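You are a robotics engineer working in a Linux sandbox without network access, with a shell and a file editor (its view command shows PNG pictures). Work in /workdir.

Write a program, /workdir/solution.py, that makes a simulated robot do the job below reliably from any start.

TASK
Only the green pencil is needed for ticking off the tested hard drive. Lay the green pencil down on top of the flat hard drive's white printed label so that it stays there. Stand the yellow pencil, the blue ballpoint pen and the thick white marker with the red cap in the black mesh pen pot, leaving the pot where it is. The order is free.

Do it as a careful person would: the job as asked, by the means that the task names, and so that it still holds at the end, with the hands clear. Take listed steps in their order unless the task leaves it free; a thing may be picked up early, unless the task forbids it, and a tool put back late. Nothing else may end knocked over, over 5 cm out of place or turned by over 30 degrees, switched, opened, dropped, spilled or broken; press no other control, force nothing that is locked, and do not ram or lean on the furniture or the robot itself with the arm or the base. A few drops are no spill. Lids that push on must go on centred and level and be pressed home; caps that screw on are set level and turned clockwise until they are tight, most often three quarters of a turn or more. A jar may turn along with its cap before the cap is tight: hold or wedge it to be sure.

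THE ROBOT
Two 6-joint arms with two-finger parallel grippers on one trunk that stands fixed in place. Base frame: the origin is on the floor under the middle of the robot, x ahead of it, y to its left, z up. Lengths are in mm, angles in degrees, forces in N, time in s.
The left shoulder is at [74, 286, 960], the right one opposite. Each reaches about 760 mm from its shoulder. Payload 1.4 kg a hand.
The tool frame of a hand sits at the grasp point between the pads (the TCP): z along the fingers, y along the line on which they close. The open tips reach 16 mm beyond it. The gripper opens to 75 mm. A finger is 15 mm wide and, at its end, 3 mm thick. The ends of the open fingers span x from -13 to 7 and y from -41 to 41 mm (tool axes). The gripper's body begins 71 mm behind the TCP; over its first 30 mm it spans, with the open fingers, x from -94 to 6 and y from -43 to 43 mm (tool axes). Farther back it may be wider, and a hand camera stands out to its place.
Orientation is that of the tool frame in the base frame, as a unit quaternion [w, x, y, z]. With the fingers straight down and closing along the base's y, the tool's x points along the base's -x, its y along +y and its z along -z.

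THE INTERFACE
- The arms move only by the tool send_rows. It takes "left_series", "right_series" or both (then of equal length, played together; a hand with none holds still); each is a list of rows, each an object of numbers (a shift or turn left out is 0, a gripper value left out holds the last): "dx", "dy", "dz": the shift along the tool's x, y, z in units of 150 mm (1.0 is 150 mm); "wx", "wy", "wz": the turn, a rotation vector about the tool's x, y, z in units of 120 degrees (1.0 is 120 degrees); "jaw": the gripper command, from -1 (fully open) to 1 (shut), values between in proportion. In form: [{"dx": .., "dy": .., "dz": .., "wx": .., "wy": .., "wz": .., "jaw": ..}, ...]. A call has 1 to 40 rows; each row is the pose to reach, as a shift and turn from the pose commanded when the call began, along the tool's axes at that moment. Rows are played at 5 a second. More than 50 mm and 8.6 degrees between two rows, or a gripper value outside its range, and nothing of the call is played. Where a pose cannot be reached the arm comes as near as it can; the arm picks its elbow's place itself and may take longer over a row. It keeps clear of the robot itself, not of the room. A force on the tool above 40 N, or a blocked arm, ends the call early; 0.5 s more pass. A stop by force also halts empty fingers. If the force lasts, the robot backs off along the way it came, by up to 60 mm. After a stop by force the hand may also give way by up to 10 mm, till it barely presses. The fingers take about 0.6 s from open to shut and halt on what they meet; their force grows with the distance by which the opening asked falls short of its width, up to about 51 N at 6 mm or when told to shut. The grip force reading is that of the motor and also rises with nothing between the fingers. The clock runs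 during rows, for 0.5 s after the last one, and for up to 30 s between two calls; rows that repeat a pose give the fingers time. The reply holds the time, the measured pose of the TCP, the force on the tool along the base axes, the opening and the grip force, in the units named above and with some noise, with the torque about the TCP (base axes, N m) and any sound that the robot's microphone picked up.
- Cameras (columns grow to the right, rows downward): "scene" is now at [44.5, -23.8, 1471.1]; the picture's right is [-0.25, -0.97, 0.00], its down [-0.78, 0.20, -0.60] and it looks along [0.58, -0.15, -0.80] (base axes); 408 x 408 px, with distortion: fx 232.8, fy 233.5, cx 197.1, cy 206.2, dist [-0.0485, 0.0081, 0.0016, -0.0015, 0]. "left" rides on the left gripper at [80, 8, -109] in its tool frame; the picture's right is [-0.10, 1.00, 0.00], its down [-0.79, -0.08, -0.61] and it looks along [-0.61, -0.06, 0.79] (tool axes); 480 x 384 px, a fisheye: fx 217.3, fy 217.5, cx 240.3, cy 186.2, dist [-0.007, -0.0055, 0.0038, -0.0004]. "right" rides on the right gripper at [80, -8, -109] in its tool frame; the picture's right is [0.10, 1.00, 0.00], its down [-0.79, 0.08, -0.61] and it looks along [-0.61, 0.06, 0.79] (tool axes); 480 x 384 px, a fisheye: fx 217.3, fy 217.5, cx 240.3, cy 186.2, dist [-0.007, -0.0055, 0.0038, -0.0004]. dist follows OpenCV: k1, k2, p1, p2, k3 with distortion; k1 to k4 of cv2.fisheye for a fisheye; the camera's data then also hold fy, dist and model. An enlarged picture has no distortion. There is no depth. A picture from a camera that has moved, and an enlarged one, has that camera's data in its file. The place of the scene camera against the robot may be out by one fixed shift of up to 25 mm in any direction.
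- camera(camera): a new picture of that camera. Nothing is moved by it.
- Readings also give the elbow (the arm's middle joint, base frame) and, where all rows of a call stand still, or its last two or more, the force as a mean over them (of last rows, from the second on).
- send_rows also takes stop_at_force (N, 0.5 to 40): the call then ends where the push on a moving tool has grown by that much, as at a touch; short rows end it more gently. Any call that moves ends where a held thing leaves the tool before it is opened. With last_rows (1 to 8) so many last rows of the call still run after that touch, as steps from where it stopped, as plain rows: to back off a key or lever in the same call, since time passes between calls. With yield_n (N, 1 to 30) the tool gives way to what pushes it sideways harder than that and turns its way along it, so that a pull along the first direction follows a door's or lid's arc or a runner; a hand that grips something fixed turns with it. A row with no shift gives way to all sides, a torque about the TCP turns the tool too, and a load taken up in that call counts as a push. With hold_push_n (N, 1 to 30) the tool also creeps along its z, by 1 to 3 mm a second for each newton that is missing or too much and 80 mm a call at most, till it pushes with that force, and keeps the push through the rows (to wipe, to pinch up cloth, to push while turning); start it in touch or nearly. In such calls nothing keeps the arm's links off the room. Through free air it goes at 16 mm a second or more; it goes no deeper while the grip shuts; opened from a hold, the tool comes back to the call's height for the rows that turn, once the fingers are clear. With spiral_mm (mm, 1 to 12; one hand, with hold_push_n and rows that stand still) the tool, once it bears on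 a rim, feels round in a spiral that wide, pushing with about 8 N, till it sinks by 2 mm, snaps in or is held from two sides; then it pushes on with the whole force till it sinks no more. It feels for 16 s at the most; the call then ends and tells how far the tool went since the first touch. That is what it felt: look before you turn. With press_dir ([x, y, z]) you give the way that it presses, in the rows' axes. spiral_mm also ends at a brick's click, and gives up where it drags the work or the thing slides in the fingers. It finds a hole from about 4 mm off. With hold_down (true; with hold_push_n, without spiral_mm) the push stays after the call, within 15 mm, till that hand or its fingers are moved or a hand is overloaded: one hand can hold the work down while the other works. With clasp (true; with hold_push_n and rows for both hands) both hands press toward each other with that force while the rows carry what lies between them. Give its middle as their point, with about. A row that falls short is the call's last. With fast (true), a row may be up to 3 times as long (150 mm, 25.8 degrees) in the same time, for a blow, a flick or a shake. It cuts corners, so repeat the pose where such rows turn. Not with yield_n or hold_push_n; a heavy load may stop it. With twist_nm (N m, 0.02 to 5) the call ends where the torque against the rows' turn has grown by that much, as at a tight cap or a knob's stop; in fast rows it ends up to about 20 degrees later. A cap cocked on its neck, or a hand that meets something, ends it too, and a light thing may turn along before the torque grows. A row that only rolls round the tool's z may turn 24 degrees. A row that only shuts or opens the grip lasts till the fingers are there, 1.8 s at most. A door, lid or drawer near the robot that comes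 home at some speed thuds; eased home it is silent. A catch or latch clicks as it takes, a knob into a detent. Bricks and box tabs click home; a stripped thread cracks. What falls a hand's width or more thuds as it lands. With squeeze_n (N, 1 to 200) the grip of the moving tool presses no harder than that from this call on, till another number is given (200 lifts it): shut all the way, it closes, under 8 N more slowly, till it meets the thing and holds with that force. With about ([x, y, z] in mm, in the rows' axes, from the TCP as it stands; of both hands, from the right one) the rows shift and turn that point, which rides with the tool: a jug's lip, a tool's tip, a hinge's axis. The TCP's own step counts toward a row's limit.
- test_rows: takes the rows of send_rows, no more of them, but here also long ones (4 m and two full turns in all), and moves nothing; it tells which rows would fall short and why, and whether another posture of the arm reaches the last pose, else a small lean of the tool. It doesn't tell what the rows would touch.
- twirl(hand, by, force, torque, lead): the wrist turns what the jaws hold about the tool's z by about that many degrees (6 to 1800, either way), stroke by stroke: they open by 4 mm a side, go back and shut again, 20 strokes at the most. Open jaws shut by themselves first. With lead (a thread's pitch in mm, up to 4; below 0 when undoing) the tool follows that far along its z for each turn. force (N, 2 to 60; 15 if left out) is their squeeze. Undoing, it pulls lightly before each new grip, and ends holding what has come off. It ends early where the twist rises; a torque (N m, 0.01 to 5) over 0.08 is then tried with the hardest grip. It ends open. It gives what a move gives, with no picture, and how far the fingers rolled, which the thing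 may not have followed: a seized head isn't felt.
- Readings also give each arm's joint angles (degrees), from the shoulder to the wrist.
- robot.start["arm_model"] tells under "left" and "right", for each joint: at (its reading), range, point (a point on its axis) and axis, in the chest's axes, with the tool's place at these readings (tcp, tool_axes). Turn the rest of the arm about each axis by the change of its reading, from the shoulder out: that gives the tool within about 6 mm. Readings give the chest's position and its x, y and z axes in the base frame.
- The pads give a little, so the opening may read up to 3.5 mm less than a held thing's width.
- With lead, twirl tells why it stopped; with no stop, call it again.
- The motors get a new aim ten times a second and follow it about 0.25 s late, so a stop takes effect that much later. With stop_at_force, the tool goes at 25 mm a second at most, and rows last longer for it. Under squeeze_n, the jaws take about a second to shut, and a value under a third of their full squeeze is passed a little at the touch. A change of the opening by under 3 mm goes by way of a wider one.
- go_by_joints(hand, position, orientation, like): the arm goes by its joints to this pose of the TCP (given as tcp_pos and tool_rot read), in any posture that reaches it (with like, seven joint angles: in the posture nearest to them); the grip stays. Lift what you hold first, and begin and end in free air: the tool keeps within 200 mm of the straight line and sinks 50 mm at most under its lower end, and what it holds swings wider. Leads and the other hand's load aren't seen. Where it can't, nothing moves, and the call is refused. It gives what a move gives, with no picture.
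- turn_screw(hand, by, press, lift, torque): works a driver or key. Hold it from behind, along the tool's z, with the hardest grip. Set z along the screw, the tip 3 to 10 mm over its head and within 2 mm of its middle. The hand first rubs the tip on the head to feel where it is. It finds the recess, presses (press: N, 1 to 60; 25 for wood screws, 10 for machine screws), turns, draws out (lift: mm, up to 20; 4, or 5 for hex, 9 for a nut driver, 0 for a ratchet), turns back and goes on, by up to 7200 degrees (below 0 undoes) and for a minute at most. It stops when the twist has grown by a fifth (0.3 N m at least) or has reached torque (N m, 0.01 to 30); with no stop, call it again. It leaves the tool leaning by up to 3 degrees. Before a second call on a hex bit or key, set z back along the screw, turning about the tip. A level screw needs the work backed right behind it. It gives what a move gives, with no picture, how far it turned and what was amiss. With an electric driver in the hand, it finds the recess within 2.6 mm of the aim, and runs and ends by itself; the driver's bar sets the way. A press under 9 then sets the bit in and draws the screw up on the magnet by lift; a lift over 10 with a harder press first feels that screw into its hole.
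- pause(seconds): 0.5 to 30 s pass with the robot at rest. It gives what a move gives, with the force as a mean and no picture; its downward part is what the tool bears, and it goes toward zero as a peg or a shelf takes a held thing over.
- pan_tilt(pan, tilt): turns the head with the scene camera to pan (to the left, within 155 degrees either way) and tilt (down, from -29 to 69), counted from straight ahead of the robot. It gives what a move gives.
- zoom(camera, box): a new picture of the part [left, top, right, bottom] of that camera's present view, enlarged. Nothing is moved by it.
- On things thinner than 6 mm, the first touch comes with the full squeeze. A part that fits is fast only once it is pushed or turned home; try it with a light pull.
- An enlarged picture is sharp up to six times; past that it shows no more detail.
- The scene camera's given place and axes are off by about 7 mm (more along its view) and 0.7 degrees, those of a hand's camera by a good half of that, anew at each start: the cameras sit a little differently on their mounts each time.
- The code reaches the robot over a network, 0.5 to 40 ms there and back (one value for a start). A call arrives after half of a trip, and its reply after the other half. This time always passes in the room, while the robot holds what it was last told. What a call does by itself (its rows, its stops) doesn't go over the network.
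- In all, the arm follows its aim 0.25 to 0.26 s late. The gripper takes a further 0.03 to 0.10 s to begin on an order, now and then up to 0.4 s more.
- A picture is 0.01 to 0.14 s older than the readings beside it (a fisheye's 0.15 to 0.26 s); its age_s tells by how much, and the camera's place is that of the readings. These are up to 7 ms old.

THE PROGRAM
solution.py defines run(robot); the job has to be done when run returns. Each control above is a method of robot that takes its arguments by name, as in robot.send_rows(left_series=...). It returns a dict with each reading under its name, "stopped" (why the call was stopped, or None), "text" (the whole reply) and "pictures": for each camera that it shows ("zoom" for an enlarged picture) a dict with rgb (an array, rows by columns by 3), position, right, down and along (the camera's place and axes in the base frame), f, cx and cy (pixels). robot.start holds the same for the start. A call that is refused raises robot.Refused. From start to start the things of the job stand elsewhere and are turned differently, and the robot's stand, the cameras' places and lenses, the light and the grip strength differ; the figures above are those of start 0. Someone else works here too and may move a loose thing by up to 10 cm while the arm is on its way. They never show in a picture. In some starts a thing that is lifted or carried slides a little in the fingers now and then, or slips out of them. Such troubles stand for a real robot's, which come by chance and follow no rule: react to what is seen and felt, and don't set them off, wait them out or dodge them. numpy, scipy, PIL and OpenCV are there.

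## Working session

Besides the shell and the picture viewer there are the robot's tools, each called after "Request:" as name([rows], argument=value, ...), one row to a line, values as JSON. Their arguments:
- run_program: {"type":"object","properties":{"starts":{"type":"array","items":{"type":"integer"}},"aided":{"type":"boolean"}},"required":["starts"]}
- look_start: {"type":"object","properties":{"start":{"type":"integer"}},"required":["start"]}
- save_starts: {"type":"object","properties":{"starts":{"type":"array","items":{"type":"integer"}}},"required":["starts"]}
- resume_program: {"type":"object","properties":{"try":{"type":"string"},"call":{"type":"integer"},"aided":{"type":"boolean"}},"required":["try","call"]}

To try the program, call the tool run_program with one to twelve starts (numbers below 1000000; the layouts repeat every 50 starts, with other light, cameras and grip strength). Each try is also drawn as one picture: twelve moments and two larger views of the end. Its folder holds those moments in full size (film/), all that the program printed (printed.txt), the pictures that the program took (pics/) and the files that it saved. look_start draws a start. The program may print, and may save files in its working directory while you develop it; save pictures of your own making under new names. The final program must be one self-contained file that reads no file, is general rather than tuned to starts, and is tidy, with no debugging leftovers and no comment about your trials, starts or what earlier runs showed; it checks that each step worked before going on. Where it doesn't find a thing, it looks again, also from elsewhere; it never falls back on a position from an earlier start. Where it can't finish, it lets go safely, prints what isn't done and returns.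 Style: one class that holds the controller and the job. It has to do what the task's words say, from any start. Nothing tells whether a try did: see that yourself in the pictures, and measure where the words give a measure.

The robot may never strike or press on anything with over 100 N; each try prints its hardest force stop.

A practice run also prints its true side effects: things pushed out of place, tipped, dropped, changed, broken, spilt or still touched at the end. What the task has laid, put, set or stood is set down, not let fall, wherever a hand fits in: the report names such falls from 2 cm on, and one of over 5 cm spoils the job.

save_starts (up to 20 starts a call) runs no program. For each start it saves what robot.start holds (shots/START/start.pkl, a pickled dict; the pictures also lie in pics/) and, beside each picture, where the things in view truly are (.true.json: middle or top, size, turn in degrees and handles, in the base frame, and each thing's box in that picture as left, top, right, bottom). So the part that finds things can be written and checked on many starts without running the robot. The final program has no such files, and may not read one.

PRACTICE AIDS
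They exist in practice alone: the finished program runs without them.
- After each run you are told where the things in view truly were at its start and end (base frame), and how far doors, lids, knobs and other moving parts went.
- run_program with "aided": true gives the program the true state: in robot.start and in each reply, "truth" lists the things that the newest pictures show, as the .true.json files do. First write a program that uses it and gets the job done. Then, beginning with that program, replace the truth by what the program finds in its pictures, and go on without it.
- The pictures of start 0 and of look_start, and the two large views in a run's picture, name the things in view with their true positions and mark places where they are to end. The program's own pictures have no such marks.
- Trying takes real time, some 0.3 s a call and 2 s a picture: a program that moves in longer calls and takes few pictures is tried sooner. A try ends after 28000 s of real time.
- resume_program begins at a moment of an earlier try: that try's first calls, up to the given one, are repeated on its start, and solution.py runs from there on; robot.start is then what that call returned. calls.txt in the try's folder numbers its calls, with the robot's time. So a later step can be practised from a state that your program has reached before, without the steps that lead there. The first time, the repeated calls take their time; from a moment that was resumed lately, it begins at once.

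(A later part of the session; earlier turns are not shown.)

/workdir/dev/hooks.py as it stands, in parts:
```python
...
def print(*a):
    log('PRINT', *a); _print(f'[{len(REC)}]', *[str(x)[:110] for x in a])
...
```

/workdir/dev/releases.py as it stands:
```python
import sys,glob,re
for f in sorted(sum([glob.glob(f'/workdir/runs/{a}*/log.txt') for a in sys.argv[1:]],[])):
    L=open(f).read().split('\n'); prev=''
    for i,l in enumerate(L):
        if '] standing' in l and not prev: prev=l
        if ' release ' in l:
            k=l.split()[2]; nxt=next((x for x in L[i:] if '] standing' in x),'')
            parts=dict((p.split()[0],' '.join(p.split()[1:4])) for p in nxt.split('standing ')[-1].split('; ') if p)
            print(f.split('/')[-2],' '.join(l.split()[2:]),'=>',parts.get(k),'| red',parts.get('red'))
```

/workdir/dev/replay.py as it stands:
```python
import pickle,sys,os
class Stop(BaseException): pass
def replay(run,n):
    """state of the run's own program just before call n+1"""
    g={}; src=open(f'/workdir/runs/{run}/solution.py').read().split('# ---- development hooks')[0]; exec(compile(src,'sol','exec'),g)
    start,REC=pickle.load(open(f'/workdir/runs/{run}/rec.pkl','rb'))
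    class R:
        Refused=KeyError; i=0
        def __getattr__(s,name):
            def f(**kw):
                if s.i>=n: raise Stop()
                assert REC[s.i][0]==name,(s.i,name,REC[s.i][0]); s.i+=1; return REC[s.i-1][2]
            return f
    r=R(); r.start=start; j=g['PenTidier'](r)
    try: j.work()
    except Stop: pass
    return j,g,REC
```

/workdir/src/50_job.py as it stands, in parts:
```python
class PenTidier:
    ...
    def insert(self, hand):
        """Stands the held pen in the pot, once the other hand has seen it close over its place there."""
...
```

Request:
run_program(starts=[1,3,4,5,6,8,9,10,12,13,50,68], aided=true)

```text
start 1: the program ran to its end; ended at 516 s after 323 calls; force stops 0; side effects: none; picture: runs/014_start1/film.png
truly, at the start (base frame, mm): pencil middle [440.0, -310.0, 764.0], turned 86.0 degrees; hard drive middle [583.0, -244.0, 764.0], turned 167.0 degrees; pencil middle [429.0, -21.0, 764.0], turned 78.0 degrees; pot of pens top [617.0, -22.0, 764.0], turned 174.0 degrees; pen middle [511.0, -83.0, 765.0], turned 79.0 degrees; marker pen middle [481.0, 155.0, 769.0], turned -180.0 degrees; pen middle [604.0, 4.0, 835.0], turned -66.0 degrees; pen pot middle [617.0, -22.0, 809.0], turned 174.0 degrees; pen middle [628.0, -48.0, 835.0], turned 110.0 degrees; laptop fan wheel middle [499.0, -704.0, 785.0], turned to 0.0 degrees (shut 0.0, open 360.0); memory module middle [696.0, 162.0, 765.0], turned -90.0 degrees; antistatic tray middle [715.0, 160.0, 767.0], turned -90.0 degrees
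truly, at the end (base frame, mm): pencil middle [579.0, -242.0, 772.0], turned 168.0 degrees; hard drive middle [583.0, -244.0, 764.0], turned 167.0 degrees; pencil middle [635.0, 4.0, 849.0], turned 76.0 degrees; pot of pens top [617.0, -22.0, 764.0], turned 174.0 degrees; pen middle [605.0, -41.0, 831.0], turned 46.0 degrees; marker pen middle [602.0, -21.0, 831.0], turned -21.0 degrees; dust brush middle [674.0, -442.0, 765.0], turned 90.0 degrees; solder reel middle [638.0, -618.0, 793.0], turned -90.0 degrees; laptop fan wheel middle [499.0, -704.0, 785.0], turned to 0.0 degrees (shut 0.0, open 360.0); cleaning swab middle [685.0, 412.0, 763.0], turned -87.0 degrees
truly, parts that move: laptop fan wheel turns from 0 (shut) to 360 (open) degrees: 0 at the start, 0 to 0 on the way, 0 at the end; caddy screw turns from 0 (shut) to 720 (open) degrees: 0 at the start, 0 to 0 on the way, 0 at the end; memory test key slides from 0 (shut) to 2 (open) mm: -0 at the start, -0 to -0 on the way, -0 at the end; brass wool slides from 0 (shut) to 11 (open) mm: -0 at the start, -0 to -0 on the way, -0 at the end; second contact spring slides from 0 (shut) to 2 (open) mm: -0 at the start, -0 to -0 on the way, -0 at the end; first contact spring slides from 0 (shut) to 2 (open) mm: -0 at the start, -0 to -0 on the way, -0 at the end; drive dock switch turns from -12 (shut) to 12 (open) degrees: -12 at the start, -12 to -12 on the way, -12 at the end; clone key slides from 0 (shut) to 2 (open) mm: -0 at the start, -0 to -0 on the way, -0 at the end
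[323] Done.

start 3: the program ran to its end; ended at 428 s after 280 calls; force stops 0; side effects: none; picture: runs/014_start3/film.png
truly, at the start (base frame, mm): pencil middle [451.0, -193.0, 764.0], turned 83.0 degrees; hard drive middle [561.0, -191.0, 764.0], turned -143.0 degrees; pencil middle [431.0, 151.0, 764.0], turned -94.0 degrees; pot of pens top [621.0, 68.0, 764.0], turned -47.0 degrees; pen middle [533.0, -36.0, 765.0], turned 93.0 degrees; marker pen middle [499.0, 340.0, 769.0], turned -51.0 degrees; pen middle [630.0, 95.0, 835.0], turned -111.0 degrees; pen middle [614.0, 40.0, 835.0], turned 73.0 degrees; pen pot middle [621.0, 68.0, 809.0], turned -47.0 degrees; memory module middle [696.0, 212.0, 765.0], turned -90.0 degrees; antistatic tray middle [715.0, 210.0, 767.0], turned -90.0 degrees; memory module middle [734.0, 206.0, 765.0], turned -90.0 degrees; green circuit board middle [716.0, 348.0, 765.0], turned -71.0 degrees
truly, at the end (base frame, mm): pencil middle [556.0, -194.0, 772.0], turned -98.0 degrees; hard drive middle [560.0, -191.0, 764.0], turned -143.0 degrees; pencil middle [652.0, 76.0, 850.0], turned -162.0 degrees; pot of pens top [621.0, 68.0, 764.0], turned -47.0 degrees; pen middle [633.0, 48.0, 832.0], turned 119.0 degrees; marker pen middle [607.0, 74.0, 831.0], turned -45.0 degrees; battery lock slider middle [459.0, -631.0, 791.0], slid to 0.0 (shut 0.0, open 3.0); solder reel middle [638.0, -568.0, 793.0], turned -90.0 degrees; laptop fan wheel middle [499.0, -654.0, 785.0], turned to 0.0 degrees (shut 0.0, open 360.0); caddy screw middle [592.0, -632.0, 790.0], turned to 0.0 degrees (shut 0.0, open 720.0)
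truly, parts that move: battery lock slider slides from 0 (shut) to 3 (open) mm: 0 at the start, 0 to 0 on the way, 0 at the end; laptop fan wheel turns from 0 (shut) to 360 (open) degrees: 0 at the start, 0 to 0 on the way, 0 at the end; caddy screw turns from 0 (shut) to 720 (open) degrees: 0 at the start, 0 to 0 on the way, 0 at the end; memory test key slides from 0 (shut) to 2 (open) mm: -0 at the start, -0 to -0 on the way, -0 at the end; brass wool slides from 0 (shut) to 11 (open) mm: -0 at the start, -0 to -0 on the way, -0 at the end; second contact spring slides from 0 (shut) to 2 (open) mm: -0 at the start, -0 to -0 on the way, -0 at the end; drive dock switch turns from -12 (shut) to 12 (open) degrees: -12 at the start, -12 to -12 on the way, -12 at the end; clone key slides from 0 (shut) to 2 (open) mm: -0 at the start, -0 to -0 on the way, -0 at the end
[280] Done.

start 4: the program ran to its end; ended at 674 s after 443 calls; force stops 0; side effects: none; picture: runs/014_start4/film.png
truly, at the start (base frame, mm): pencil middle [478.0, -309.0, 764.0], turned -92.0 degrees; hard drive middle [568.0, -295.0, 764.0], turned -40.0 degrees; pencil middle [447.0, 131.0, 764.0], turned 128.0 degrees; pot of pens top [592.0, 30.0, 764.0], turned 98.0 degrees; pen middle [535.0, -125.0, 765.0], turned -75.0 degrees; marker pen middle [478.0, 284.0, 769.0], turned 126.0 degrees; pen middle [569.0, 13.0, 835.0], turned 34.0 degrees; pen pot middle [592.0, 30.0, 809.0], turned 98.0 degrees; pen middle [614.0, 48.0, 835.0], turned -142.0 degrees; laptop fan wheel middle [499.0, -704.0, 785.0], turned to 0.0 degrees (shut 0.0, open 360.0); memory module middle [696.0, 162.0, 765.0], turned -90.0 degrees
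truly, at the end (base frame, mm): pencil middle [570.0, -295.0, 772.0], turned 110.0 degrees; hard drive middle [568.0, -295.0, 764.0], turned -40.0 degrees; pencil middle [586.0, 58.0, 849.0], turned -66.0 degrees; pot of pens top [595.0, 29.0, 764.0], turned 98.0 degrees; pen middle [611.0, 9.0, 833.0], turned 112.0 degrees; marker pen middle [577.0, 28.0, 831.0], turned -19.0 degrees; dust brush middle [674.0, -442.0, 765.0], turned 90.0 degrees; solder reel middle [638.0, -618.0, 793.0], turned -90.0 degrees
truly, parts that move: laptop fan wheel turns from 0 (shut) to 360 (open) degrees: 0 at the start, 0 to 0 on the way, 0 at the end; memory test key slides from 0 (shut) to 2 (open) mm: -0 at the start, -0 to -0 on the way, -0 at the end; brass wool slides from 0 (shut) to 11 (open) mm: -0 at the start, -0 to -0 on the way, -0 at the end; second contact spring slides from 0 (shut) to 2 (open) mm: -0 at the start, -0 to -0 on the way, -0 at the end; first contact spring slides from 0 (shut) to 2 (open) mm: -0 at the start, -0 to -0 on the way, -0 at the end; clone key slides from 0 (shut) to 2 (open) mm: -0 at the start, -0 to -0 on the way, -0 at the end; drive dock switch turns from -12 (shut) to 12 (open) degrees: -12 at the start, -12 to -12 on the way, -12 at the end; first control key slides from 0 (shut) to 3 (open) mm: -0 at the start, -0 to -0 on the way, -0 at the end
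[126] Trying again: no way to stand the white marker in the pot
[145] Trying again: no way to stand the white marker in the pot
[288] Trying again: the left hand has missed the yellow pencil
[443] Done.

start 5: the program ran to its end; ended at 519 s after 336 calls; force stops 0; side effects: none; picture: runs/014_start5/film.png
truly, at the start (base frame, mm): pencil middle [604.0, -232.0, 764.0], turned 13.0 degrees; hard drive middle [680.0, -53.0, 764.0], turned -82.0 degrees; pencil middle [494.0, 68.0, 764.0], turned -59.0 degrees; pot of pens top [659.0, 75.0, 764.0], turned -69.0 degrees; pen middle [565.0, -23.0, 765.0], turned -90.0 degrees; marker pen middle [599.0, 236.0, 769.0], turned 57.0 degrees; pen middle [642.0, 52.0, 835.0], turned 51.0 degrees; pen middle [677.0, 96.0, 835.0], turned -133.0 degrees; pen pot middle [659.0, 75.0, 809.0], turned -69.0 degrees; laptop fan wheel middle [549.0, -655.0, 785.0], turned to 0.0 degrees (shut 0.0, open 360.0); memory module middle [746.0, 212.0, 765.0], turned -90.0 degrees
truly, at the end (base frame, mm): pencil middle [669.0, -62.0, 772.0], turned 38.0 degrees; hard drive middle [679.0, -51.0, 764.0], turned -82.0 degrees; pencil middle [690.0, 71.0, 849.0], turned 176.0 degrees; pot of pens top [659.0, 75.0, 764.0], turned -69.0 degrees; pen middle [671.0, 55.0, 833.0], turned 118.0 degrees; marker pen middle [640.0, 84.0, 831.0], turned -49.0 degrees; battery lock slider middle [509.0, -631.0, 791.0], slid to 0.0 (shut 0.0, open 3.0); laptop fan wheel middle [549.0, -655.0, 785.0], turned to 0.0 degrees (shut 0.0, open 360.0); solder reel middle [688.0, -568.0, 793.0], turned -90.0 degrees
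truly, parts that move: laptop fan wheel turns from 0 (shut) to 360 (open) degrees: 0 at the start, 0 to 0 on the way, 0 at the end; battery lock slider slides from 0 (shut) to 3 (open) mm: 0 at the start, 0 to 0 on the way, 0 at the end; caddy screw turns from 0 (shut) to 720 (open) degrees: 0 at the start, 0 to 0 on the way, 0 at the end; memory test key slides from 0 (shut) to 2 (open) mm: -0 at the start, -0 to -0 on the way, -0 at the end; brass wool slides from 0 (shut) to 11 (open) mm: -0 at the start, -0 to -0 on the way, -0 at the end; clone key slides from 0 (shut) to 2 (open) mm: -0 at the start, -0 to -0 on the way, -0 at the end; first contact spring slides from 0 (shut) to 2 (open) mm: -0 at the start, -0 to -0 on the way, -0 at the end; second contact spring slides from 0 (shut) to 2 (open) mm: -0 at the start, -0 to -0 on the way, -0 at the end
[336] Done.

start 6: the program ran to its end; ended at 545 s after 352 calls; force stops 0; side effects: none; picture: runs/014_start6/film.png
truly, at the start (base frame, mm): pencil middle [488.0, -312.0, 764.0], turned -103.0 degrees; hard drive middle [603.0, -256.0, 764.0], turned 1.0 degrees; pencil middle [445.0, 48.0, 764.0], turned -46.0 degrees; pot of pens top [582.0, 70.0, 764.0], turned -109.0 degrees; pen middle [554.0, -78.0, 765.0], turned 150.0 degrees; marker pen middle [490.0, 211.0, 769.0], turned -118.0 degrees; pen middle [554.0, 63.0, 835.0], turned 11.0 degrees; pen pot middle [582.0, 70.0, 809.0], turned -109.0 degrees; pen middle [610.0, 75.0, 835.0], turned -173.0 degrees; laptop fan wheel middle [499.0, -704.0, 785.0], turned to 0.0 degrees (shut 0.0, open 360.0); memory module middle [696.0, 162.0, 765.0], turned -90.0 degrees
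truly, at the end (base frame, mm): pencil middle [612.0, -256.0, 773.0], turned -21.0 degrees; hard drive middle [603.0, -256.0, 764.0], turned 1.0 degrees; pencil middle [591.0, 100.0, 849.0], turned -99.0 degrees; pot of pens top [582.0, 70.0, 764.0], turned -109.0 degrees; pen middle [568.0, 88.0, 832.0], turned -53.0 degrees; marker pen middle [584.0, 50.0, 831.0], turned 25.0 degrees; dust brush middle [674.0, -442.0, 765.0], turned 90.0 degrees; solder reel middle [638.0, -618.0, 793.0], turned -90.0 degrees; laptop fan wheel middle [499.0, -704.0, 785.0], turned to 0.0 degrees (shut 0.0, open 360.0); blue power board middle [730.0, -380.0, 779.0], turned -90.0 degrees
truly, parts that move: laptop fan wheel turns from 0 (shut) to 360 (open) degrees: 0 at the start, 0 to 0 on the way, 0 at the end; first control key slides from 0 (shut) to 3 (open) mm: -0 at the start, -0 to -0 on the way, -0 at the end; menu key slides from 0 (shut) to 3 (open) mm: -0 at the start, -0 to -0 on the way, -0 at the end; memory test key slides from 0 (shut) to 2 (open) mm: -0 at the start, -0 to -0 on the way, -0 at the end; first contact spring slides from 0 (shut) to 2 (open) mm: -0 at the start, -0 to -0 on the way, -0 at the end; clone key slides from 0 (shut) to 2 (open) mm: -0 at the start, -0 to -0 on the way, -0 at the end; first shift key slides from 0 (shut) to 3 (open) mm: -0 at the start, -0 to -0 on the way, -0 at the end; brass wool slides from 0 (shut) to 11 (open) mm: -0 at the start, -0 to -0 on the way, -0 at the end
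[352] Done.

start 8: the program ran to its end; ended at 442 s after 277 calls; force stops 0; side effects: none; picture: runs/014_start8/film.png
truly, at the start (base frame, mm): pencil middle [482.0, -276.0, 764.0], turned -66.0 degrees; hard drive middle [595.0, -220.0, 764.0], turned -142.0 degrees; pencil middle [480.0, 189.0, 764.0], turned -81.0 degrees; pen middle [444.0, -1.0, 765.0], turned 58.0 degrees; marker pen middle [573.0, 267.0, 769.0], turned -114.0 degrees; pen middle [548.0, 122.0, 835.0], turned -73.0 degrees; pen middle [568.0, 68.0, 835.0], turned 111.0 degrees; pen pot middle [557.0, 95.0, 809.0], turned -9.0 degrees
truly, at the end (base frame, mm): pencil middle [591.0, -224.0, 772.0], turned -104.0 degrees; hard drive middle [595.0, -220.0, 764.0], turned -142.0 degrees; pencil middle [588.0, 87.0, 850.0], turned 160.0 degrees; pot of pens top [557.0, 95.0, 764.0], turned -9.0 degrees; pen middle [572.0, 112.0, 832.0], turned -128.0 degrees; marker pen middle [545.0, 87.0, 831.0], turned 42.0 degrees; solder reel middle [638.0, -568.0, 793.0], turned -90.0 degrees; caddy screw middle [592.0, -632.0, 790.0], turned to 0.0 degrees (shut 0.0, open 720.0); laptop fan wheel middle [499.0, -654.0, 785.0], turned to 0.0 degrees (shut 0.0, open 360.0); dust brush middle [674.0, -392.0, 765.0], turned 90.0 degrees
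truly, parts that move: laptop fan wheel turns from 0 (shut) to 360 (open) degrees: 0 at the start, 0 to 0 on the way, 0 at the end; first control key slides from 0 (shut) to 3 (open) mm: -0 at the start, -0 to -0 on the way, -0 at the end; caddy screw turns from 0 (shut) to 720 (open) degrees: 0 at the start, 0 to 0 on the way, 0 at the end; caddy screw turns from 0 (shut) to 720 (open) degrees: 0 at the start, 0 to 0 on the way, 0 at the end; menu key slides from 0 (shut) to 3 (open) mm: -0 at the start, -0 to -0 on the way, -0 at the end; alt key slides from 0 (shut) to 3 (open) mm: -0 at the start, -0 to -0 on the way, -0 at the end; caddy screw turns from 0 (shut) to 720 (open) degrees: 0 at the start, 0 to 0 on the way, 0 at the end; memory test key slides from 0 (shut) to 2 (open) mm: -0 at the start, -0 to -0 on the way, -0 at the end
[277] Done.

start 9: the program ran to its end; ended at 425 s after 283 calls; force stops 0; side effects: none; picture: runs/014_start9/film.png
truly, at the start (base frame, mm): pencil middle [398.0, -101.0, 764.0], turned 115.0 degrees; hard drive middle [583.0, -171.0, 764.0], turned -79.0 degrees; pencil middle [389.0, 84.0, 764.0], turned 70.0 degrees; pot of pens top [594.0, -10.0, 764.0], turned 81.0 degrees; pen middle [471.0, -143.0, 765.0], turned 99.0 degrees; marker pen middle [428.0, 242.0, 769.0], turned 28.0 degrees; pen middle [567.0, -19.0, 835.0], turned 17.0 degrees; pen pot middle [594.0, -10.0, 809.0], turned 81.0 degrees; pen middle [620.0, 1.0, 835.0], turned -159.0 degrees; memory module middle [646.0, 212.0, 765.0], turned -90.0 degrees; rechargeable cell middle [666.0, -86.0, 767.0], turned -82.0 degrees; antistatic tray middle [665.0, 210.0, 767.0], turned -90.0 degrees; rechargeable cell middle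 [678.0, -119.0, 767.0], turned -113.0 degrees; memory module middle [684.0, 206.0, 765.0], turned -90.0 degrees; dust brush middle [624.0, -392.0, 765.0], turned 90.0 degrees
truly, at the end (base frame, mm): pencil middle [578.0, -171.0, 772.0], turned 79.0 degrees; hard drive middle [581.0, -170.0, 764.0], turned -79.0 degrees; pencil middle [612.0, -34.0, 849.0], turned 124.0 degrees; pot of pens top [594.0, -10.0, 764.0], turned 81.0 degrees; pen middle [579.0, -30.0, 833.0], turned 71.0 degrees; marker pen middle [582.0, 9.0, 831.0], turned -90.0 degrees; solder reel middle [588.0, -568.0, 793.0], turned -90.0 degrees; caddy screw middle [542.0, -632.0, 790.0], turned to 0.0 degrees (shut 0.0, open 720.0); laptop fan wheel middle [449.0, -654.0, 785.0], turned to 0.0 degrees (shut 0.0, open 360.0)
truly, parts that move: battery lock slider slides from 0 (shut) to 3 (open) mm: 0 at the start, 0 to 0 on the way, 0 at the end; laptop fan wheel turns from 0 (shut) to 360 (open) degrees: 0 at the start, 0 to 0 on the way, 0 at the end; caddy screw turns from 0 (shut) to 720 (open) degrees: 0 at the start, 0 to 0 on the way, 0 at the end; first contact spring slides from 0 (shut) to 2 (open) mm: -0 at the start, -0 to -0 on the way, -0 at the end; second contact spring slides from 0 (shut) to 2 (open) mm: -0 at the start, -0 to -0 on the way, -0 at the end; brass wool slides from 0 (shut) to 11 (open) mm: -0 at the start, -0 to -0 on the way, -0 at the end; memory test key slides from 0 (shut) to 2 (open) mm: -0 at the start, -0 to -0 on the way, -0 at the end; drive dock switch turns from -12 (shut) to 12 (open) degrees: -12 at the start, -12 to -12 on the way, -12 at the end
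[283] Done.

start 10: the program did not end by itself; ended at 414 s after 274 calls; force stops 0; side effects: none; picture: runs/014_start10/film.png
truly, at the start (base frame, mm): pencil middle [480.0, -126.0, 764.0], turned 79.0 degrees; hard drive middle [616.0, -177.0, 764.0], turned -59.0 degrees; pencil middle [582.0, 78.0, 764.0], turned -13.0 degrees; pot of pens top [605.0, -20.0, 764.0], turned 114.0 degrees; pen middle [430.0, -32.0, 765.0], turned 80.0 degrees; marker pen middle [479.0, 313.0, 769.0], turned 165.0 degrees; pen middle [621.0, 4.0, 835.0], turned -126.0 degrees; pen middle [588.0, -42.0, 835.0], turned 50.0 degrees; pen pot middle [605.0, -20.0, 809.0], turned 114.0 degrees; laptop fan wheel middle [499.0, -654.0, 785.0], turned to 0.0 degrees (shut 0.0, open 360.0); memory module middle [696.0, 212.0, 765.0], turned -90.0 degrees; antistatic tray middle [715.0, 210.0, 767.0], turned -90.0 degrees; memory module middle [734.0, 206.0, 765.0], turned -90.0 degrees; green circuit board middle [716.0, 348.0, 765.0], turned -71.0 degrees
truly, at the end (base frame, mm): pencil middle [480.0, -126.0, 764.0], turned 79.0 degrees; hard drive middle [616.0, -177.0, 764.0], turned -59.0 degrees; pencil middle [636.0, -28.0, 850.0], turned 172.0 degrees; pen middle [620.0, -40.0, 833.0], turned 132.0 degrees; marker pen middle [592.0, -10.0, 831.0], turned -44.0 degrees; battery lock slider middle [459.0, -631.0, 791.0], slid to 0.0 (shut 0.0, open 3.0); solder reel middle [638.0, -568.0, 793.0], turned -90.0 degrees; laptop fan wheel middle [499.0, -654.0, 785.0], turned to 0.0 degrees (shut 0.0, open 360.0); caddy screw middle [592.0, -632.0, 790.0], turned to 0.0 degrees (shut 0.0, open 720.0)
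truly, parts that move: laptop fan wheel turns from 0 (shut) to 360 (open) degrees: 0 at the start, 0 to 0 on the way, 0 at the end; battery lock slider slides from 0 (shut) to 3 (open) mm: 0 at the start, 0 to 0 on the way, 0 at the end; caddy screw turns from 0 (shut) to 720 (open) degrees: 0 at the start, 0 to 0 on the way, 0 at the end; first contact spring slides from 0 (shut) to 2 (open) mm: -0 at the start, -0 to -0 on the way, -0 at the end; second contact spring slides from 0 (shut) to 2 (open) mm: -0 at the start, -0 to -0 on the way, -0 at the end; memory test key slides from 0 (shut) to 2 (open) mm: -0 at the start, -0 to -0 on the way, -0 at the end; brass wool slides from 0 (shut) to 11 (open) mm: -0 at the start, -0 to -0 on the way, -0 at the end; first control key slides from 0 (shut) to 3 (open) mm: -0 at the start, -0 to -0 on the way, -0 at the end

start 12: the program ran to its end; ended at 502 s after 323 calls; force stops 0; side effects: none; picture: runs/014_start12/film.png
truly, at the start (base frame, mm): pencil middle [464.0, -281.0, 764.0], turned -136.0 degrees; hard drive middle [596.0, -171.0, 764.0], turned 94.0 degrees; pencil middle [449.0, 84.0, 764.0], turned -24.0 degrees; pot of pens top [567.0, -27.0, 764.0], turned 168.0 degrees; pen middle [433.0, -120.0, 765.0], turned -167.0 degrees; marker pen middle [456.0, 233.0, 769.0], turned -74.0 degrees; pen middle [557.0, 0.0, 835.0], turned -72.0 degrees; pen pot middle [567.0, -27.0, 809.0], turned 168.0 degrees; pen middle [575.0, -54.0, 835.0], turned 104.0 degrees; laptop fan wheel middle [449.0, -654.0, 785.0], turned to 0.0 degrees (shut 0.0, open 360.0); memory module middle [646.0, 212.0, 765.0], turned -90.0 degrees; antistatic tray middle [665.0, 210.0, 767.0], turned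 -90.0 degrees; solder reel middle [588.0, -568.0, 793.0], turned -90.0 degrees; memory module middle [684.0, 206.0, 765.0], turned -90.0 degrees; memory module middle [443.0, -790.0, 782.0], turned -96.0 degrees; memory module middle [453.0, -791.0, 786.0], turned -96.0 degrees
truly, at the end (base frame, mm): pencil middle [595.0, -164.0, 772.0], turned -116.0 degrees; hard drive middle [595.0, -171.0, 764.0], turned 94.0 degrees; pencil middle [597.0, -41.0, 850.0], turned 137.0 degrees; pot of pens top [570.0, -26.0, 764.0], turned 168.0 degrees; pen middle [587.0, -10.0, 833.0], turned -125.0 degrees; marker pen middle [554.0, -33.0, 831.0], turned 22.0 degrees; cleaning swab middle [635.0, 462.0, 763.0], turned -87.0 degrees; solder reel middle [588.0, -568.0, 793.0], turned -90.0 degrees; flux remover beaker middle [735.0, 452.0, 823.0], turned -90.0 degrees; caddy screw middle [542.0, -632.0, 790.0], turned to 0.0 degrees (shut 0.0, open 720.0); laptop fan wheel middle [449.0, -654.0, 785.0], turned to 0.0 degrees (shut 0.0, open 360.0); dust brush middle [624.0, -392.0, 765.0], turned 90.0 degrees; green circuit board middle [666.0, 348.0, 765.0], turned -71.0 degrees; caddy screw middle [605.0, -639.0, 790.0], turned to 0.0 degrees (shut 0.0, open 720.0)
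truly, parts that move: laptop fan wheel turns from 0 (shut) to 360 (open) degrees: 0 at the start, 0 to 0 on the way, 0 at the end; first control key slides from 0 (shut) to 3 (open) mm: -0 at the start, -0 to -0 on the way, -0 at the end; menu key slides from 0 (shut) to 3 (open) mm: -0 at the start, -0 to -0 on the way, -0 at the end; caddy screw turns from 0 (shut) to 720 (open) degrees: 0 at the start, 0 to 0 on the way, 0 at the end; caddy screw turns from 0 (shut) to 720 (open) degrees: 0 at the start, 0 to 0 on the way, 0 at the end; first contact spring slides from 0 (shut) to 2 (open) mm: -0 at the start, -0 to -0 on the way, -0 at the end; second contact spring slides from 0 (shut) to 2 (open) mm: -0 at the start, -0 to -0 on the way, -0 at the end; memory test key slides from 0 (shut) to 2 (open) mm: -0 at the start, -0 to -0 on the way, -0 at the end
[323] Done.

start 13: the program ran to its end; ended at 512 s after 320 calls; force stops 0; side effects: none; picture: runs/014_start13/film.png
truly, at the start (base frame, mm): pencil middle [468.0, -203.0, 764.0], turned -144.0 degrees; hard drive middle [593.0, -46.0, 764.0], turned 113.0 degrees; pencil middle [451.0, 230.0, 764.0], turned -115.0 degrees; pot of pens top [611.0, 129.0, 764.0], turned 67.0 degrees; pen middle [505.0, 39.0, 765.0], turned -82.0 degrees; marker pen middle [495.0, 381.0, 769.0], turned -167.0 degrees; pen middle [583.0, 126.0, 835.0], turned 3.0 degrees; pen pot middle [611.0, 129.0, 809.0], turned 67.0 degrees; pen middle [639.0, 134.0, 835.0], turned -173.0 degrees; laptop fan wheel middle [499.0, -604.0, 785.0], turned to 0.0 degrees (shut 0.0, open 360.0); solder reel middle [638.0, -518.0, 793.0], turned -90.0 degrees; memory module middle [696.0, 262.0, 765.0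], turned -90.0 degrees; memory module middle [494.0, -740.0, 782.0], turned -96.0 degrees; memory module middle [504.0, -741.0, 786.0], turned -96.0 degrees; antistatic tray middle [715.0, 260.0, 767.0], turned -90.0 degrees; drive caddy middle [617.0, -644.0, 785.0], turned -96.0 degrees
truly, at the end (base frame, mm): pencil middle [595.0, -40.0, 772.0], turned -133.0 degrees; hard drive middle [593.0, -46.0, 764.0], turned 113.0 degrees; pencil middle [621.0, 158.0, 849.0], turned -106.0 degrees; pot of pens top [611.0, 129.0, 764.0], turned 67.0 degrees; pen middle [599.0, 148.0, 831.0], turned -46.0 degrees; marker pen middle [616.0, 113.0, 831.0], turned 75.0 degrees; battery lock slider middle [459.0, -581.0, 791.0], slid to 0.0 (shut 0.0, open 3.0); laptop fan wheel middle [499.0, -604.0, 785.0], turned to 0.0 degrees (shut 0.0, open 360.0); caddy screw middle [592.0, -582.0, 790.0], turned to 0.0 degrees (shut 0.0, open 720.0); solder reel middle [638.0, -518.0, 793.0], turned -90.0 degrees; cleaning swab middle [685.0, 512.0, 763.0], turned -87.0 degrees
truly, parts that move: laptop fan wheel turns from 0 (shut) to 360 (open) degrees: 0 at the start, 0 to 0 on the way, 0 at the end; laptop lid turns from 0 (shut) to 130 (open) degrees: -0 at the start, -0 to -0 on the way, -0 at the end; battery lock slider slides from 0 (shut) to 3 (open) mm: 0 at the start, 0 to 0 on the way, 0 at the end; caddy screw turns from 0 (shut) to 720 (open) degrees: 0 at the start, 0 to 0 on the way, 0 at the end; caddy screw turns from 0 (shut) to 720 (open) degrees: 0 at the start, 0 to 0 on the way, 0 at the end; caddy screw turns from 0 (shut) to 720 (open) degrees: 0 at the start, 0 to 0 on the way, 0 at the end; memory test key slides from 0 (shut) to 2 (open) mm: -0 at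 the start, -0 to -0 on the way, -0 at the end; brass wool slides from 0 (shut) to 11 (open) mm: -0 at the start, -0 to -0 on the way, -0 at the end
[320] Done.

start 50: the program ran to its end; ended at 521 s after 339 calls; force stops 0; side effects: none; picture: runs/014_start50/film.png
truly, at the start (base frame, mm): pencil middle [415.0, -151.0, 764.0], turned 88.0 degrees; hard drive middle [597.0, -298.0, 764.0], turned 80.0 degrees; pencil middle [433.0, 26.0, 764.0], turned -63.0 degrees; pot of pens top [571.0, 38.0, 764.0], turned 174.0 degrees; pen middle [505.0, -141.0, 765.0], turned 154.0 degrees; marker pen middle [580.0, 158.0, 769.0], turned 16.0 degrees; pen middle [558.0, 64.0, 835.0], turned -66.0 degrees; pen middle [582.0, 12.0, 835.0], turned 110.0 degrees; pen pot middle [571.0, 38.0, 809.0], turned 174.0 degrees; memory module middle [696.0, 162.0, 765.0], turned -90.0 degrees; antistatic tray middle [715.0, 160.0, 767.0], turned -90.0 degrees
truly, at the end (base frame, mm): pencil middle [595.0, -294.0, 772.0], turned 73.0 degrees; hard drive middle [594.0, -297.0, 764.0], turned 80.0 degrees; pencil middle [602.0, 36.0, 848.0], turned 177.0 degrees; pot of pens top [571.0, 38.0, 764.0], turned 174.0 degrees; pen middle [585.0, 57.0, 832.0], turned -115.0 degrees; marker pen middle [560.0, 30.0, 831.0], turned -10.0 degrees; cleaning swab middle [685.0, 412.0, 763.0], turned -87.0 degrees; flux remover beaker middle [785.0, 402.0, 823.0], turned -90.0 degrees
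truly, parts that move: memory test key slides from 0 (shut) to 2 (open) mm: -0 at the start, -0 to -0 on the way, -0 at the end; brass wool slides from 0 (shut) to 11 (open) mm: -0 at the start, -0 to -0 on the way, -0 at the end; clone key slides from 0 (shut) to 2 (open) mm: -0 at the start, -0 to -0 on the way, -0 at the end; first contact spring slides from 0 (shut) to 2 (open) mm: -0 at the start, -0 to -0 on the way, -0 at the end; second contact spring slides from 0 (shut) to 2 (open) mm: -0 at the start, -0 to -0 on the way, -0 at the end; drive dock switch turns from -12 (shut) to 12 (open) degrees: -12 at the start, -12 to -12 on the way, -12 at the end; first control key slides from 0 (shut) to 3 (open) mm: -0 at the start, -0 to -0 on the way, -0 at the end
[339] Done.

start 68: the program ran to its end; ended at 586 s after 385 calls; force stops 0; side effects: none; picture: runs/014_start68/film.png
truly, at the start (base frame, mm): pencil middle [466.0, -205.0, 764.0], turned -69.0 degrees; hard drive middle [571.0, -227.0, 764.0], turned 88.0 degrees; pencil middle [423.0, -9.0, 764.0], turned 84.0 degrees; pot of pens top [641.0, 53.0, 764.0], turned 176.0 degrees; pen middle [551.0, -58.0, 765.0], turned -22.0 degrees; marker pen middle [506.0, 320.0, 769.0], turned 12.0 degrees; laptop fan wheel middle [499.0, -654.0, 785.0], turned to 0.0 degrees (shut 0.0, open 360.0); pen middle [627.0, 78.0, 835.0], turned -64.0 degrees; pen middle [653.0, 27.0, 835.0], turned 112.0 degrees; pen pot middle [641.0, 53.0, 809.0], turned 176.0 degrees; solder reel middle [638.0, -568.0, 793.0], turned -90.0 degrees; memory module middle [493.0, -790.0, 782.0], turned -96.0 degrees
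truly, at the end (base frame, mm): pencil middle [568.0, -224.0, 772.0], turned -99.0 degrees; hard drive middle [571.0, -227.0, 764.0], turned 88.0 degrees; pencil middle [673.0, 49.0, 850.0], turned 166.0 degrees; pot of pens top [641.0, 53.0, 764.0], turned 176.0 degrees; pen middle [654.0, 71.0, 832.0], turned -113.0 degrees; marker pen middle [627.0, 48.0, 831.0], turned -8.0 degrees; laptop fan wheel middle [499.0, -654.0, 785.0], turned to 0.0 degrees (shut 0.0, open 360.0); solder reel middle [638.0, -568.0, 793.0], turned -90.0 degrees; caddy screw middle [592.0, -632.0, 790.0], turned to 0.0 degrees (shut 0.0, open 720.0)
truly, parts that move: laptop fan wheel turns from 0 (shut) to 360 (open) degrees: 0 at the start, 0 to 0 on the way, 0 at the end; caddy screw turns from 0 (shut) to 720 (open) degrees: 0 at the start, 0 to 0 on the way, 0 at the end; memory test key slides from 0 (shut) to 2 (open) mm: -0 at the start, -0 to -0 on the way, -0 at the end; first contact spring slides from 0 (shut) to 2 (open) mm: -0 at the start, -0 to -0 on the way, -0 at the end; brass wool slides from 0 (shut) to 11 (open) mm: -0 at the start, -0 to -0 on the way, -0 at the end; second contact spring slides from 0 (shut) to 2 (open) mm: -0 at the start, -0 to -0 on the way, -0 at the end; clone key slides from 0 (shut) to 2 (open) mm: -0 at the start, -0 to -0 on the way, -0 at the end; drive dock switch turns from -12 (shut) to 12 (open) degrees: -12 at the start, -12 to -12 on the way, -12 at the end
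[385] Done.
```

```bash
cd /workdir; ls runs/014_start10; cat runs/014_start10/printed.txt; tail -8 runs/014_start10/calls.txt | cut -c1-250; ls -la --time-style=full-iso runs/014_*/film.png | cut -c30-; python dev/releases.py 014 | cut -c1-150
```

```text
calls.txt
dbg_023_pot.jpg
dbg_028_look.jpg
dbg_050_held.jpg
dbg_091_pot.jpg
dbg_096_look.jpg
dbg_118_held.jpg
dbg_160_pot.jpg
dbg_165_look.jpg
dbg_179_look.jpg
dbg_209_look.jpg
dbg_237_held.jpg
film
film.png
pics
printed.txt
solution.py
267 413.8 s zoom
268 413.8 s zoom
269 413.9 s zoom
270 413.9 s zoom
271 413.9 s zoom
272 413.9 s zoom
273 413.9 s zoom
274 414.0 s zoom
96 1970-01-01 00:00:00.000000000 +0000 runs/014_start1/film.png
63 1970-01-01 00:00:00.000000000 +0000 runs/014_start10/film.png
16 1970-01-01 00:00:00.000000000 +0000 runs/014_start12/film.png
08 1970-01-01 00:00:00.000000000 +0000 runs/014_start13/film.png
04 1970-01-01 00:00:00.000000000 +0000 runs/014_start3/film.png
16 1970-01-01 00:00:00.000000000 +0000 runs/014_start4/film.png
36 1970-01-01 00:00:00.000000000 +0000 runs/014_start5/film.png
37 1970-01-01 00:00:00.000000000 +0000 runs/014_start50/film.png
65 1970-01-01 00:00:00.000000000 +0000 runs/014_start6/film.png
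76 1970-01-01 00:00:00.000000000 +0000 runs/014_start68/film.png
98 1970-01-01 00:00:00.000000000 +0000 runs/014_start8/film.png
99 1970-01-01 00:00:00.000000000 +0000 runs/014_start9/film.png
014_start1 blue 3@-8>24@-99 14deg err [0 0 2] => 0.65 6@-45>32@-122 18deg | red 0.83 21@127>32@117 7deg
014_start1 marker 17@-175>20@-177 1deg err [-1 -2 -2] => 0.48 17@-175>20@-177 1deg | red 0.65 20@121>31@115 7deg
014_start1 yellow 15@37>27@45 7deg err [-3 -2 -3] => 0.50 18@21>31@55 11deg | red 0.62 20@121>31@115 7deg
014_start12 blue 5@24>27@45 14deg err [-2 -2 -1] => 0.78 6@27>29@45 14deg | red 0.84 21@117>32@110 7deg
014_start12 marker 19@-150>21@-154 2deg err [ 1 -1 -4] => 0.64 19@-150>21@-154 2deg | red 0.80 21@117>32@110 7deg
014_start12 yellow 21@-3>29@-7 5deg err [ 1 10 7] => 0.61 24@-22>34@-28 7deg | red 0.77 21@111>32@104 7deg
014_start13 blue 2@43>25@125 15deg err [-2 -1 1] => 0.62 2@-22>30@131 19deg | red 0.89 18@3>31@6 8deg
014_start13 marker 17@-76>20@-82 2deg err [-2 0 -1] => 0.64 17@-76>20@-82 2deg | red 0.84 18@3>31@6 8deg
014_start13 yellow 19@69>28@68 5deg err [1 3 0] => 0.61 16@66>32@71 10deg | red 0.88 18@3>31@6 8deg
014_start3 blue 5@-7>27@-33 14deg err [ 2 2 -3] => 0.70 2@-90>29@-59 17deg | red 0.88 19@-110>31@-110 7deg
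014_start3 marker 16@160>19@161 2deg err [ 0 -1 -4] => 0.55 18@164>15@154 2deg | red 0.74 19@-110>31@-110 7deg
014_start3 yellow 22@7>30@11 5deg err [ 0 -2 -4] => 0.39 22@8>31@13 6deg | red 0.76 21@-123>33@-110 8deg
014_start4 blue 7@-7>28@-48 14deg err [ 0 1 -4] => 0.61 10@-25>32@-55 14deg | red 0.86 16@48>31@36 9deg
014_start4 marker 19@178>21@177 2deg err [ 1 0 -8] => 0.47 26@-176>19@178 4deg | red 0.80 16@48>31@36 9deg
014_start4 yellow 17@108>26@110 5deg err [ 0 1 -5] => 0.59 14@92>32@107 11deg | red 0.75 16@48>31@36 9deg
014_start5 blue 8@-40>23@-51 10deg err [ 3 1 -7] => 0.60 6@-91>31@-63 15deg | red 0.86 22@-137>33@-130 7deg
014_start5 marker 20@147>22@146 1deg err [ 1 1 -6] => 0.69 22@166>22@165 1deg | red 0.84 22@-137>33@-130 7deg
014_start5 yellow 19@-8>30@-6 7deg err [ 1 1 -7] => 0.35 19@-8>30@-6 7deg | red 0.65 22@-137>33@-130 7deg
014_start50 blue 6@33>25@45 11deg err [ 2 1 -3] => 0.52 6@-16>32@55 18deg | red 0.75 19@125>32@115 8deg
014_start50 marker 17@-140>20@-147 2deg err [-3 -4 -3] => 0.72 17@-143>17@-144 0deg | red 0.80 19@125>32@115 8deg
014_start50 yellow 19@-5>28@-6 5deg err [ 6 -1 -3] => 0.36 15@12>33@-3 11deg | red 0.80 19@125>32@115 8deg
014_start6 blue 5@107>27@130 14deg err [ 1 0 -5] => 0.62 6@135>31@131 15deg | red 0.84 21@-161>33@-168 7deg
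014_start6 marker 20@-81>21@-84 1deg err [ 0 -2 -4] => 0.60 20@-81>21@-84 1deg | red 0.81 21@-161>31@153 13deg
014_start6 yellow 20@71>28@72 5deg err [ 0 1 -6] => 0.58 19@70>32@74 8deg | red 0.82 21@-161>31@153 13deg
014_start68 blue 4@24>26@52 13deg err [-1 1 -1] => 0.72 4@-36>29@60 18deg | red 0.85 19@130>32@118 8deg
014_start68 marker 17@-150>20@-153 2deg err [ 0 -2 -1] => 0.73 19@-161>19@-163 0deg | red 0.81 19@130>32@118 8deg
014_start68 yellow 22@-7>29@-6 5deg err [-1 -1 -1] => 0.42 25@-14>33@-12 5deg | red 0.79 19@130>32@118 8deg
014_start8 blue 1@95>25@43 14deg err [-3 0 3] => 0.75 1@132>28@54 16deg | red 0.78 19@-76>30@-72 7deg
014_start8 marker 18@-151>20@-155 2deg err [-2 0 -2] => 0.71 17@-142>18@-145 1deg | red 0.71 19@-76>30@-72 7deg
014_start8 yellow 21@-10>29@-11 5deg err [-1 1 -1] => 0.40 20@-11>31@-15 7deg | red 0.91 19@-70>31@-73 7deg
014_start9 blue 5@-116>25@-104 12deg err [ 8 -1 -7] => 0.60 10@-160>30@-118 14deg | red 0.88 17@36>31@19 10deg
014_start9 marker 18@121>20@120 1deg err [ 1 -4 -4] => 0.53 26@138>20@127 4deg | red 0.74 17@36>31@19 10deg
014_start9 yellow 16@-46>30@-51 8deg err [ 1 0 -5] => 0.59 13@-43>33@-53 12deg | red 0.75 17@36>31@19 10deg
```

```bash
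cd /workdir; grep -v "  look \|  pot" runs/014_start4/log.txt | cut -c1-230 | sed -n 1,70p
```

```text
[15] mount left [1.1 0.7 6.5]
[16] mount right [ 0.4  3.7 -0.6]
[16] survey lift -8 pot [583.4  31.7 760. ] label 0.93 {'blue': 0.8, 'marker': 0.96, 'yellow': 0.86, 'green': 0.84} 6s
[23] standing red 0.80 19@43>33@38 9deg err [ 1  0 -1]; black 0.31 24@-118>33@-118 5deg err [  9 -10   0]
[25] PLAN blue right 1 pitch 0.0  4s
[28]   seen blue 0.90 [-0.1  1.9  0. ] 1.4
[44] touch [5.  3.8 1.4] [ 0.9 -1.5 -0.1] F [-0.2, 0.7, 2.9] lag 9.8
[45] grip 10.2 26.4
[46]   insertion cost 0.9 gap 10 az 78 tilt 98 rise 160
[55] held blue 0.63 [0.59, 0.69, 0.6] shift [ 8.4  2.4 -8.7] 3.0deg err [ 1  1 -2]
[55]   insertion cost 1.0 gap 10 az 78 tilt 99 rise 160
[76] touch [ 2.3  0.5 -2.7] [ 0.7 -1.2  0.1] F [1.9, -0.2, -0.1] lag 4.8
[76]   release blue 7@-7>28@-48 14deg err [ 0  1 -4]
[92] survey lift -8 pot [583.4  31.7 760. ] label 0.93 {'marker': 0.96, 'yellow': 0.86, 'green': 0.84} 4s
[99] standing black 0.31 24@-118>33@-118 5deg err [  9 -10   0]; red 0.86 16@48>31@36 9deg err [-1 -2 -1]; blue 0.61 10@-25>32@-55 14deg err [ 1 -1  0]
[101] PLAN marker left 1 pitch 0.0  2s
[104]   seen marker 0.91 [ 0.2 -2.8  0. ] -0.2
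[115] touch [ 0.3 -0.2 -0.6] [0.2 0.1 0. ] F [-2.0, 0.0, 2.4] lag 7.7
[116] grip 16.1 22.0
[117]   insertion cost 0.1 gap 14 az -52 tilt 91 rise 160
[126] held marker 0.65 [0.7, 0.65, 0.67] shift [-19.3   1.7  21.8] 1.0deg err [-1 -2 -1]
[126]   insertion cost inf gap -8 az -52 tilt 92 rise 160
[126] PRINT Trying again: no way to stand the white marker in the pot
[127] grip 16.1 21.4
[145] survey lift -8 pot [583.4  31.7 760. ] label 0.93 {'yellow': 0.86, 'green': 0.84} 4s
[145]   insertion cost inf gap -6 az -82 tilt 91 rise 160
[145] PRINT Trying again: no way to stand the white marker in the pot
[146] grip 16.1 21.7
[162] survey lift -8 pot [583.4  31.7 760. ] label 0.93 {'yellow': 0.86, 'green': 0.84} 3s
[183] touch [ 3.6 -1.1 -3. ] [-0.4 -2.  -0.1] F [-0.1, -0.7, 3.0] lag 9.2
[198] survey lift -8 pot [583.4  31.7 760. ] label 0.93 {'marker': 0.95, 'yellow': 0.86, 'green': 0.84} 4s
[198] PLAN marker left -1 pitch 0.0  3s
[201]   seen marker 0.80 [ 1.6 -4.7  0. ] 1.3
[216] touch [ 4.3 -2.4 -1. ] [-0.4 -1.6 -0.2] F [1.4, -0.2, 2.6] lag 7.8
[217] grip 17.4 21.6
[218]   insertion cost 0.0 gap 17 az -82 tilt 90 rise 160
[227] held marker 0.68 [0.64, 0.58, 0.66] shift [-23.1   5.2  12.9] 2.2deg err [ 2  2 -4]
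[227]   insertion cost 11.5 gap 3 az -76 tilt 92 rise 160
[249] touch [ 0.  -0.5 -7.6] [-0.1 -0.4 -0.2] F [-3.4, 0.7, 2.6] lag 3.9
[249]   release marker 19@178>21@177 2deg err [ 1  0 -8]
[265] survey lift -8 pot [583.4  31.7 760. ] label 0.93 {'yellow': 0.86, 'green': 0.84} 4s
[272] standing black 0.31 24@-118>33@-118 5deg err [  9 -10   0]; red 0.80 16@48>31@36 9deg err [-1 -2  0]; blue 0.58 10@-25>32@-55 14deg err [ 1 -1  0]; marker 0.47 26@-176>19@178 4deg err [-3  0  0]
[274] PLAN yellow left 1 pitch -10.0  1s
[277]   seen yellow 0.62 [0.9 0.1 0. ] 0.2
[286] touch [ 5.7 -1.8  7.6] [-0.2 -1.2  0.4] F [-4.7, 2.7, 1.5] lag 8.6
[287] grip 0.0 38.8
[288] PRINT Trying again: the left hand has missed the yellow pencil
[305] survey lift -8 pot [586.2  30.4 760. ] label 0.93 {'yellow': 0.83, 'green': 0.84} 4s
[312] standing black 0.31 24@-118>33@-118 5deg err [  8 -10   0]; red 0.77 16@48>31@36 9deg err [-1 -2 -1]; blue 0.59 10@-25>32@-55 14deg err [0 0 0]; marker 0.48 26@-176>19@178 4deg err [-3  1  0]
[314] PLAN yellow right 1 pitch -10.0  1s
[317]   seen yellow 0.70 [ 1.7 -0.3  0. ] -0.2
[332] touch [1.6 4.  4.8] [ 1.1 -1.4 -0.2] F [1.7, 1.2, 3.3] lag 10.3
[333] grip 6.2 43.5
[334]   insertion cost 1.2 gap 13 az 21 tilt 100 rise 160
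[342] HELD NOT SEEN yellow 2
[342]   insertion cost 2.1 gap 10 az 45 tilt 97 rise 160
[351] held yellow 0.52 [0.68, 0.58, 0.11] shift [11.9  4.3 -6.9] 4.5deg err [ 1  0 -4]
[351]   insertion cost 2.0 gap 13 az 45 tilt 98 rise 160
[371] touch [-0.9 -1.9 -5. ] [ 0.4 -0.5 -0.1] F [-1.0, -0.5, 0.2] lag 3.8
[371]   release yellow 17@108>26@110 5deg err [ 0  1 -5]
[387] survey lift -8 pot [586.2  30.4 760. ] label 0.93 {'green': 0.85} 3s
[394] standing black 0.31 24@-118>33@-118 5deg err [  8 -10   0]; red 0.75 16@48>31@36 9deg err [-1 -2  0]; blue 0.45 11@-82>32@-55 13deg err [-2 -2  0]; marker 0.46 26@-176>19@178 4deg err [-3  1  0]; yellow 0.59 14@92>32@107 11d
[396] PLAN green right -1 pitch 0.0  0s
[399]   seen green 0.94 [ 0.6 -0.   0. ] -0.2
[410] touch [ 0.8  0.  -0.3] [-0.1 -0.1  0. ] F [-0.3, 0.2, 3.6] lag 7.7
[411] grip 6.2 38.9
[416]   seen label 0.16 [-0.2 -0.2  0. ] 0.41
[428] touch [ 0.4  0.9 -1.6] [ 0.  -0.1 -0.1] F [-1.0, 0.2, 3.2] lag 9.2
[443] survey lift -8 pot [586.2  30.4 760. ] label 0.65 {'green': 0.87} 4s
[443] PRINT Done.
```

```bash
cd /workdir; free -m; cat /sys/fs/cgroup/memory.max /sys/fs/cgroup/memory.events 2>/dev/null; df -h /workdir | tail -1; du -sh runs pics; ls -la runs/014_start1/rec.pkl; cat > /tmp/m.py <<'E'
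import sys,resource,time; sys.path.insert(0,'dev')
from replay import *
t=time.time(); j,g,REC=replay('014_start3',9999); print('peak MB',resource.getrusage(0).ru_maxrss/1024,time.time()-t)
E
python /tmp/m.py
```

```text
               total        used        free      shared  buff/cache   available
Mem:            3984         272        3798          13          75        3712
Swap:              0           0           0
/dev/vda        252G  5.3G   76G   7% /
3.5G	runs
4.0K	pics
-rw-r--r-- 1 agent agent 61508639 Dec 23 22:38 runs/014_start1/rec.pkl
Done.
peak MB 481.21875 75.45388889312744
```

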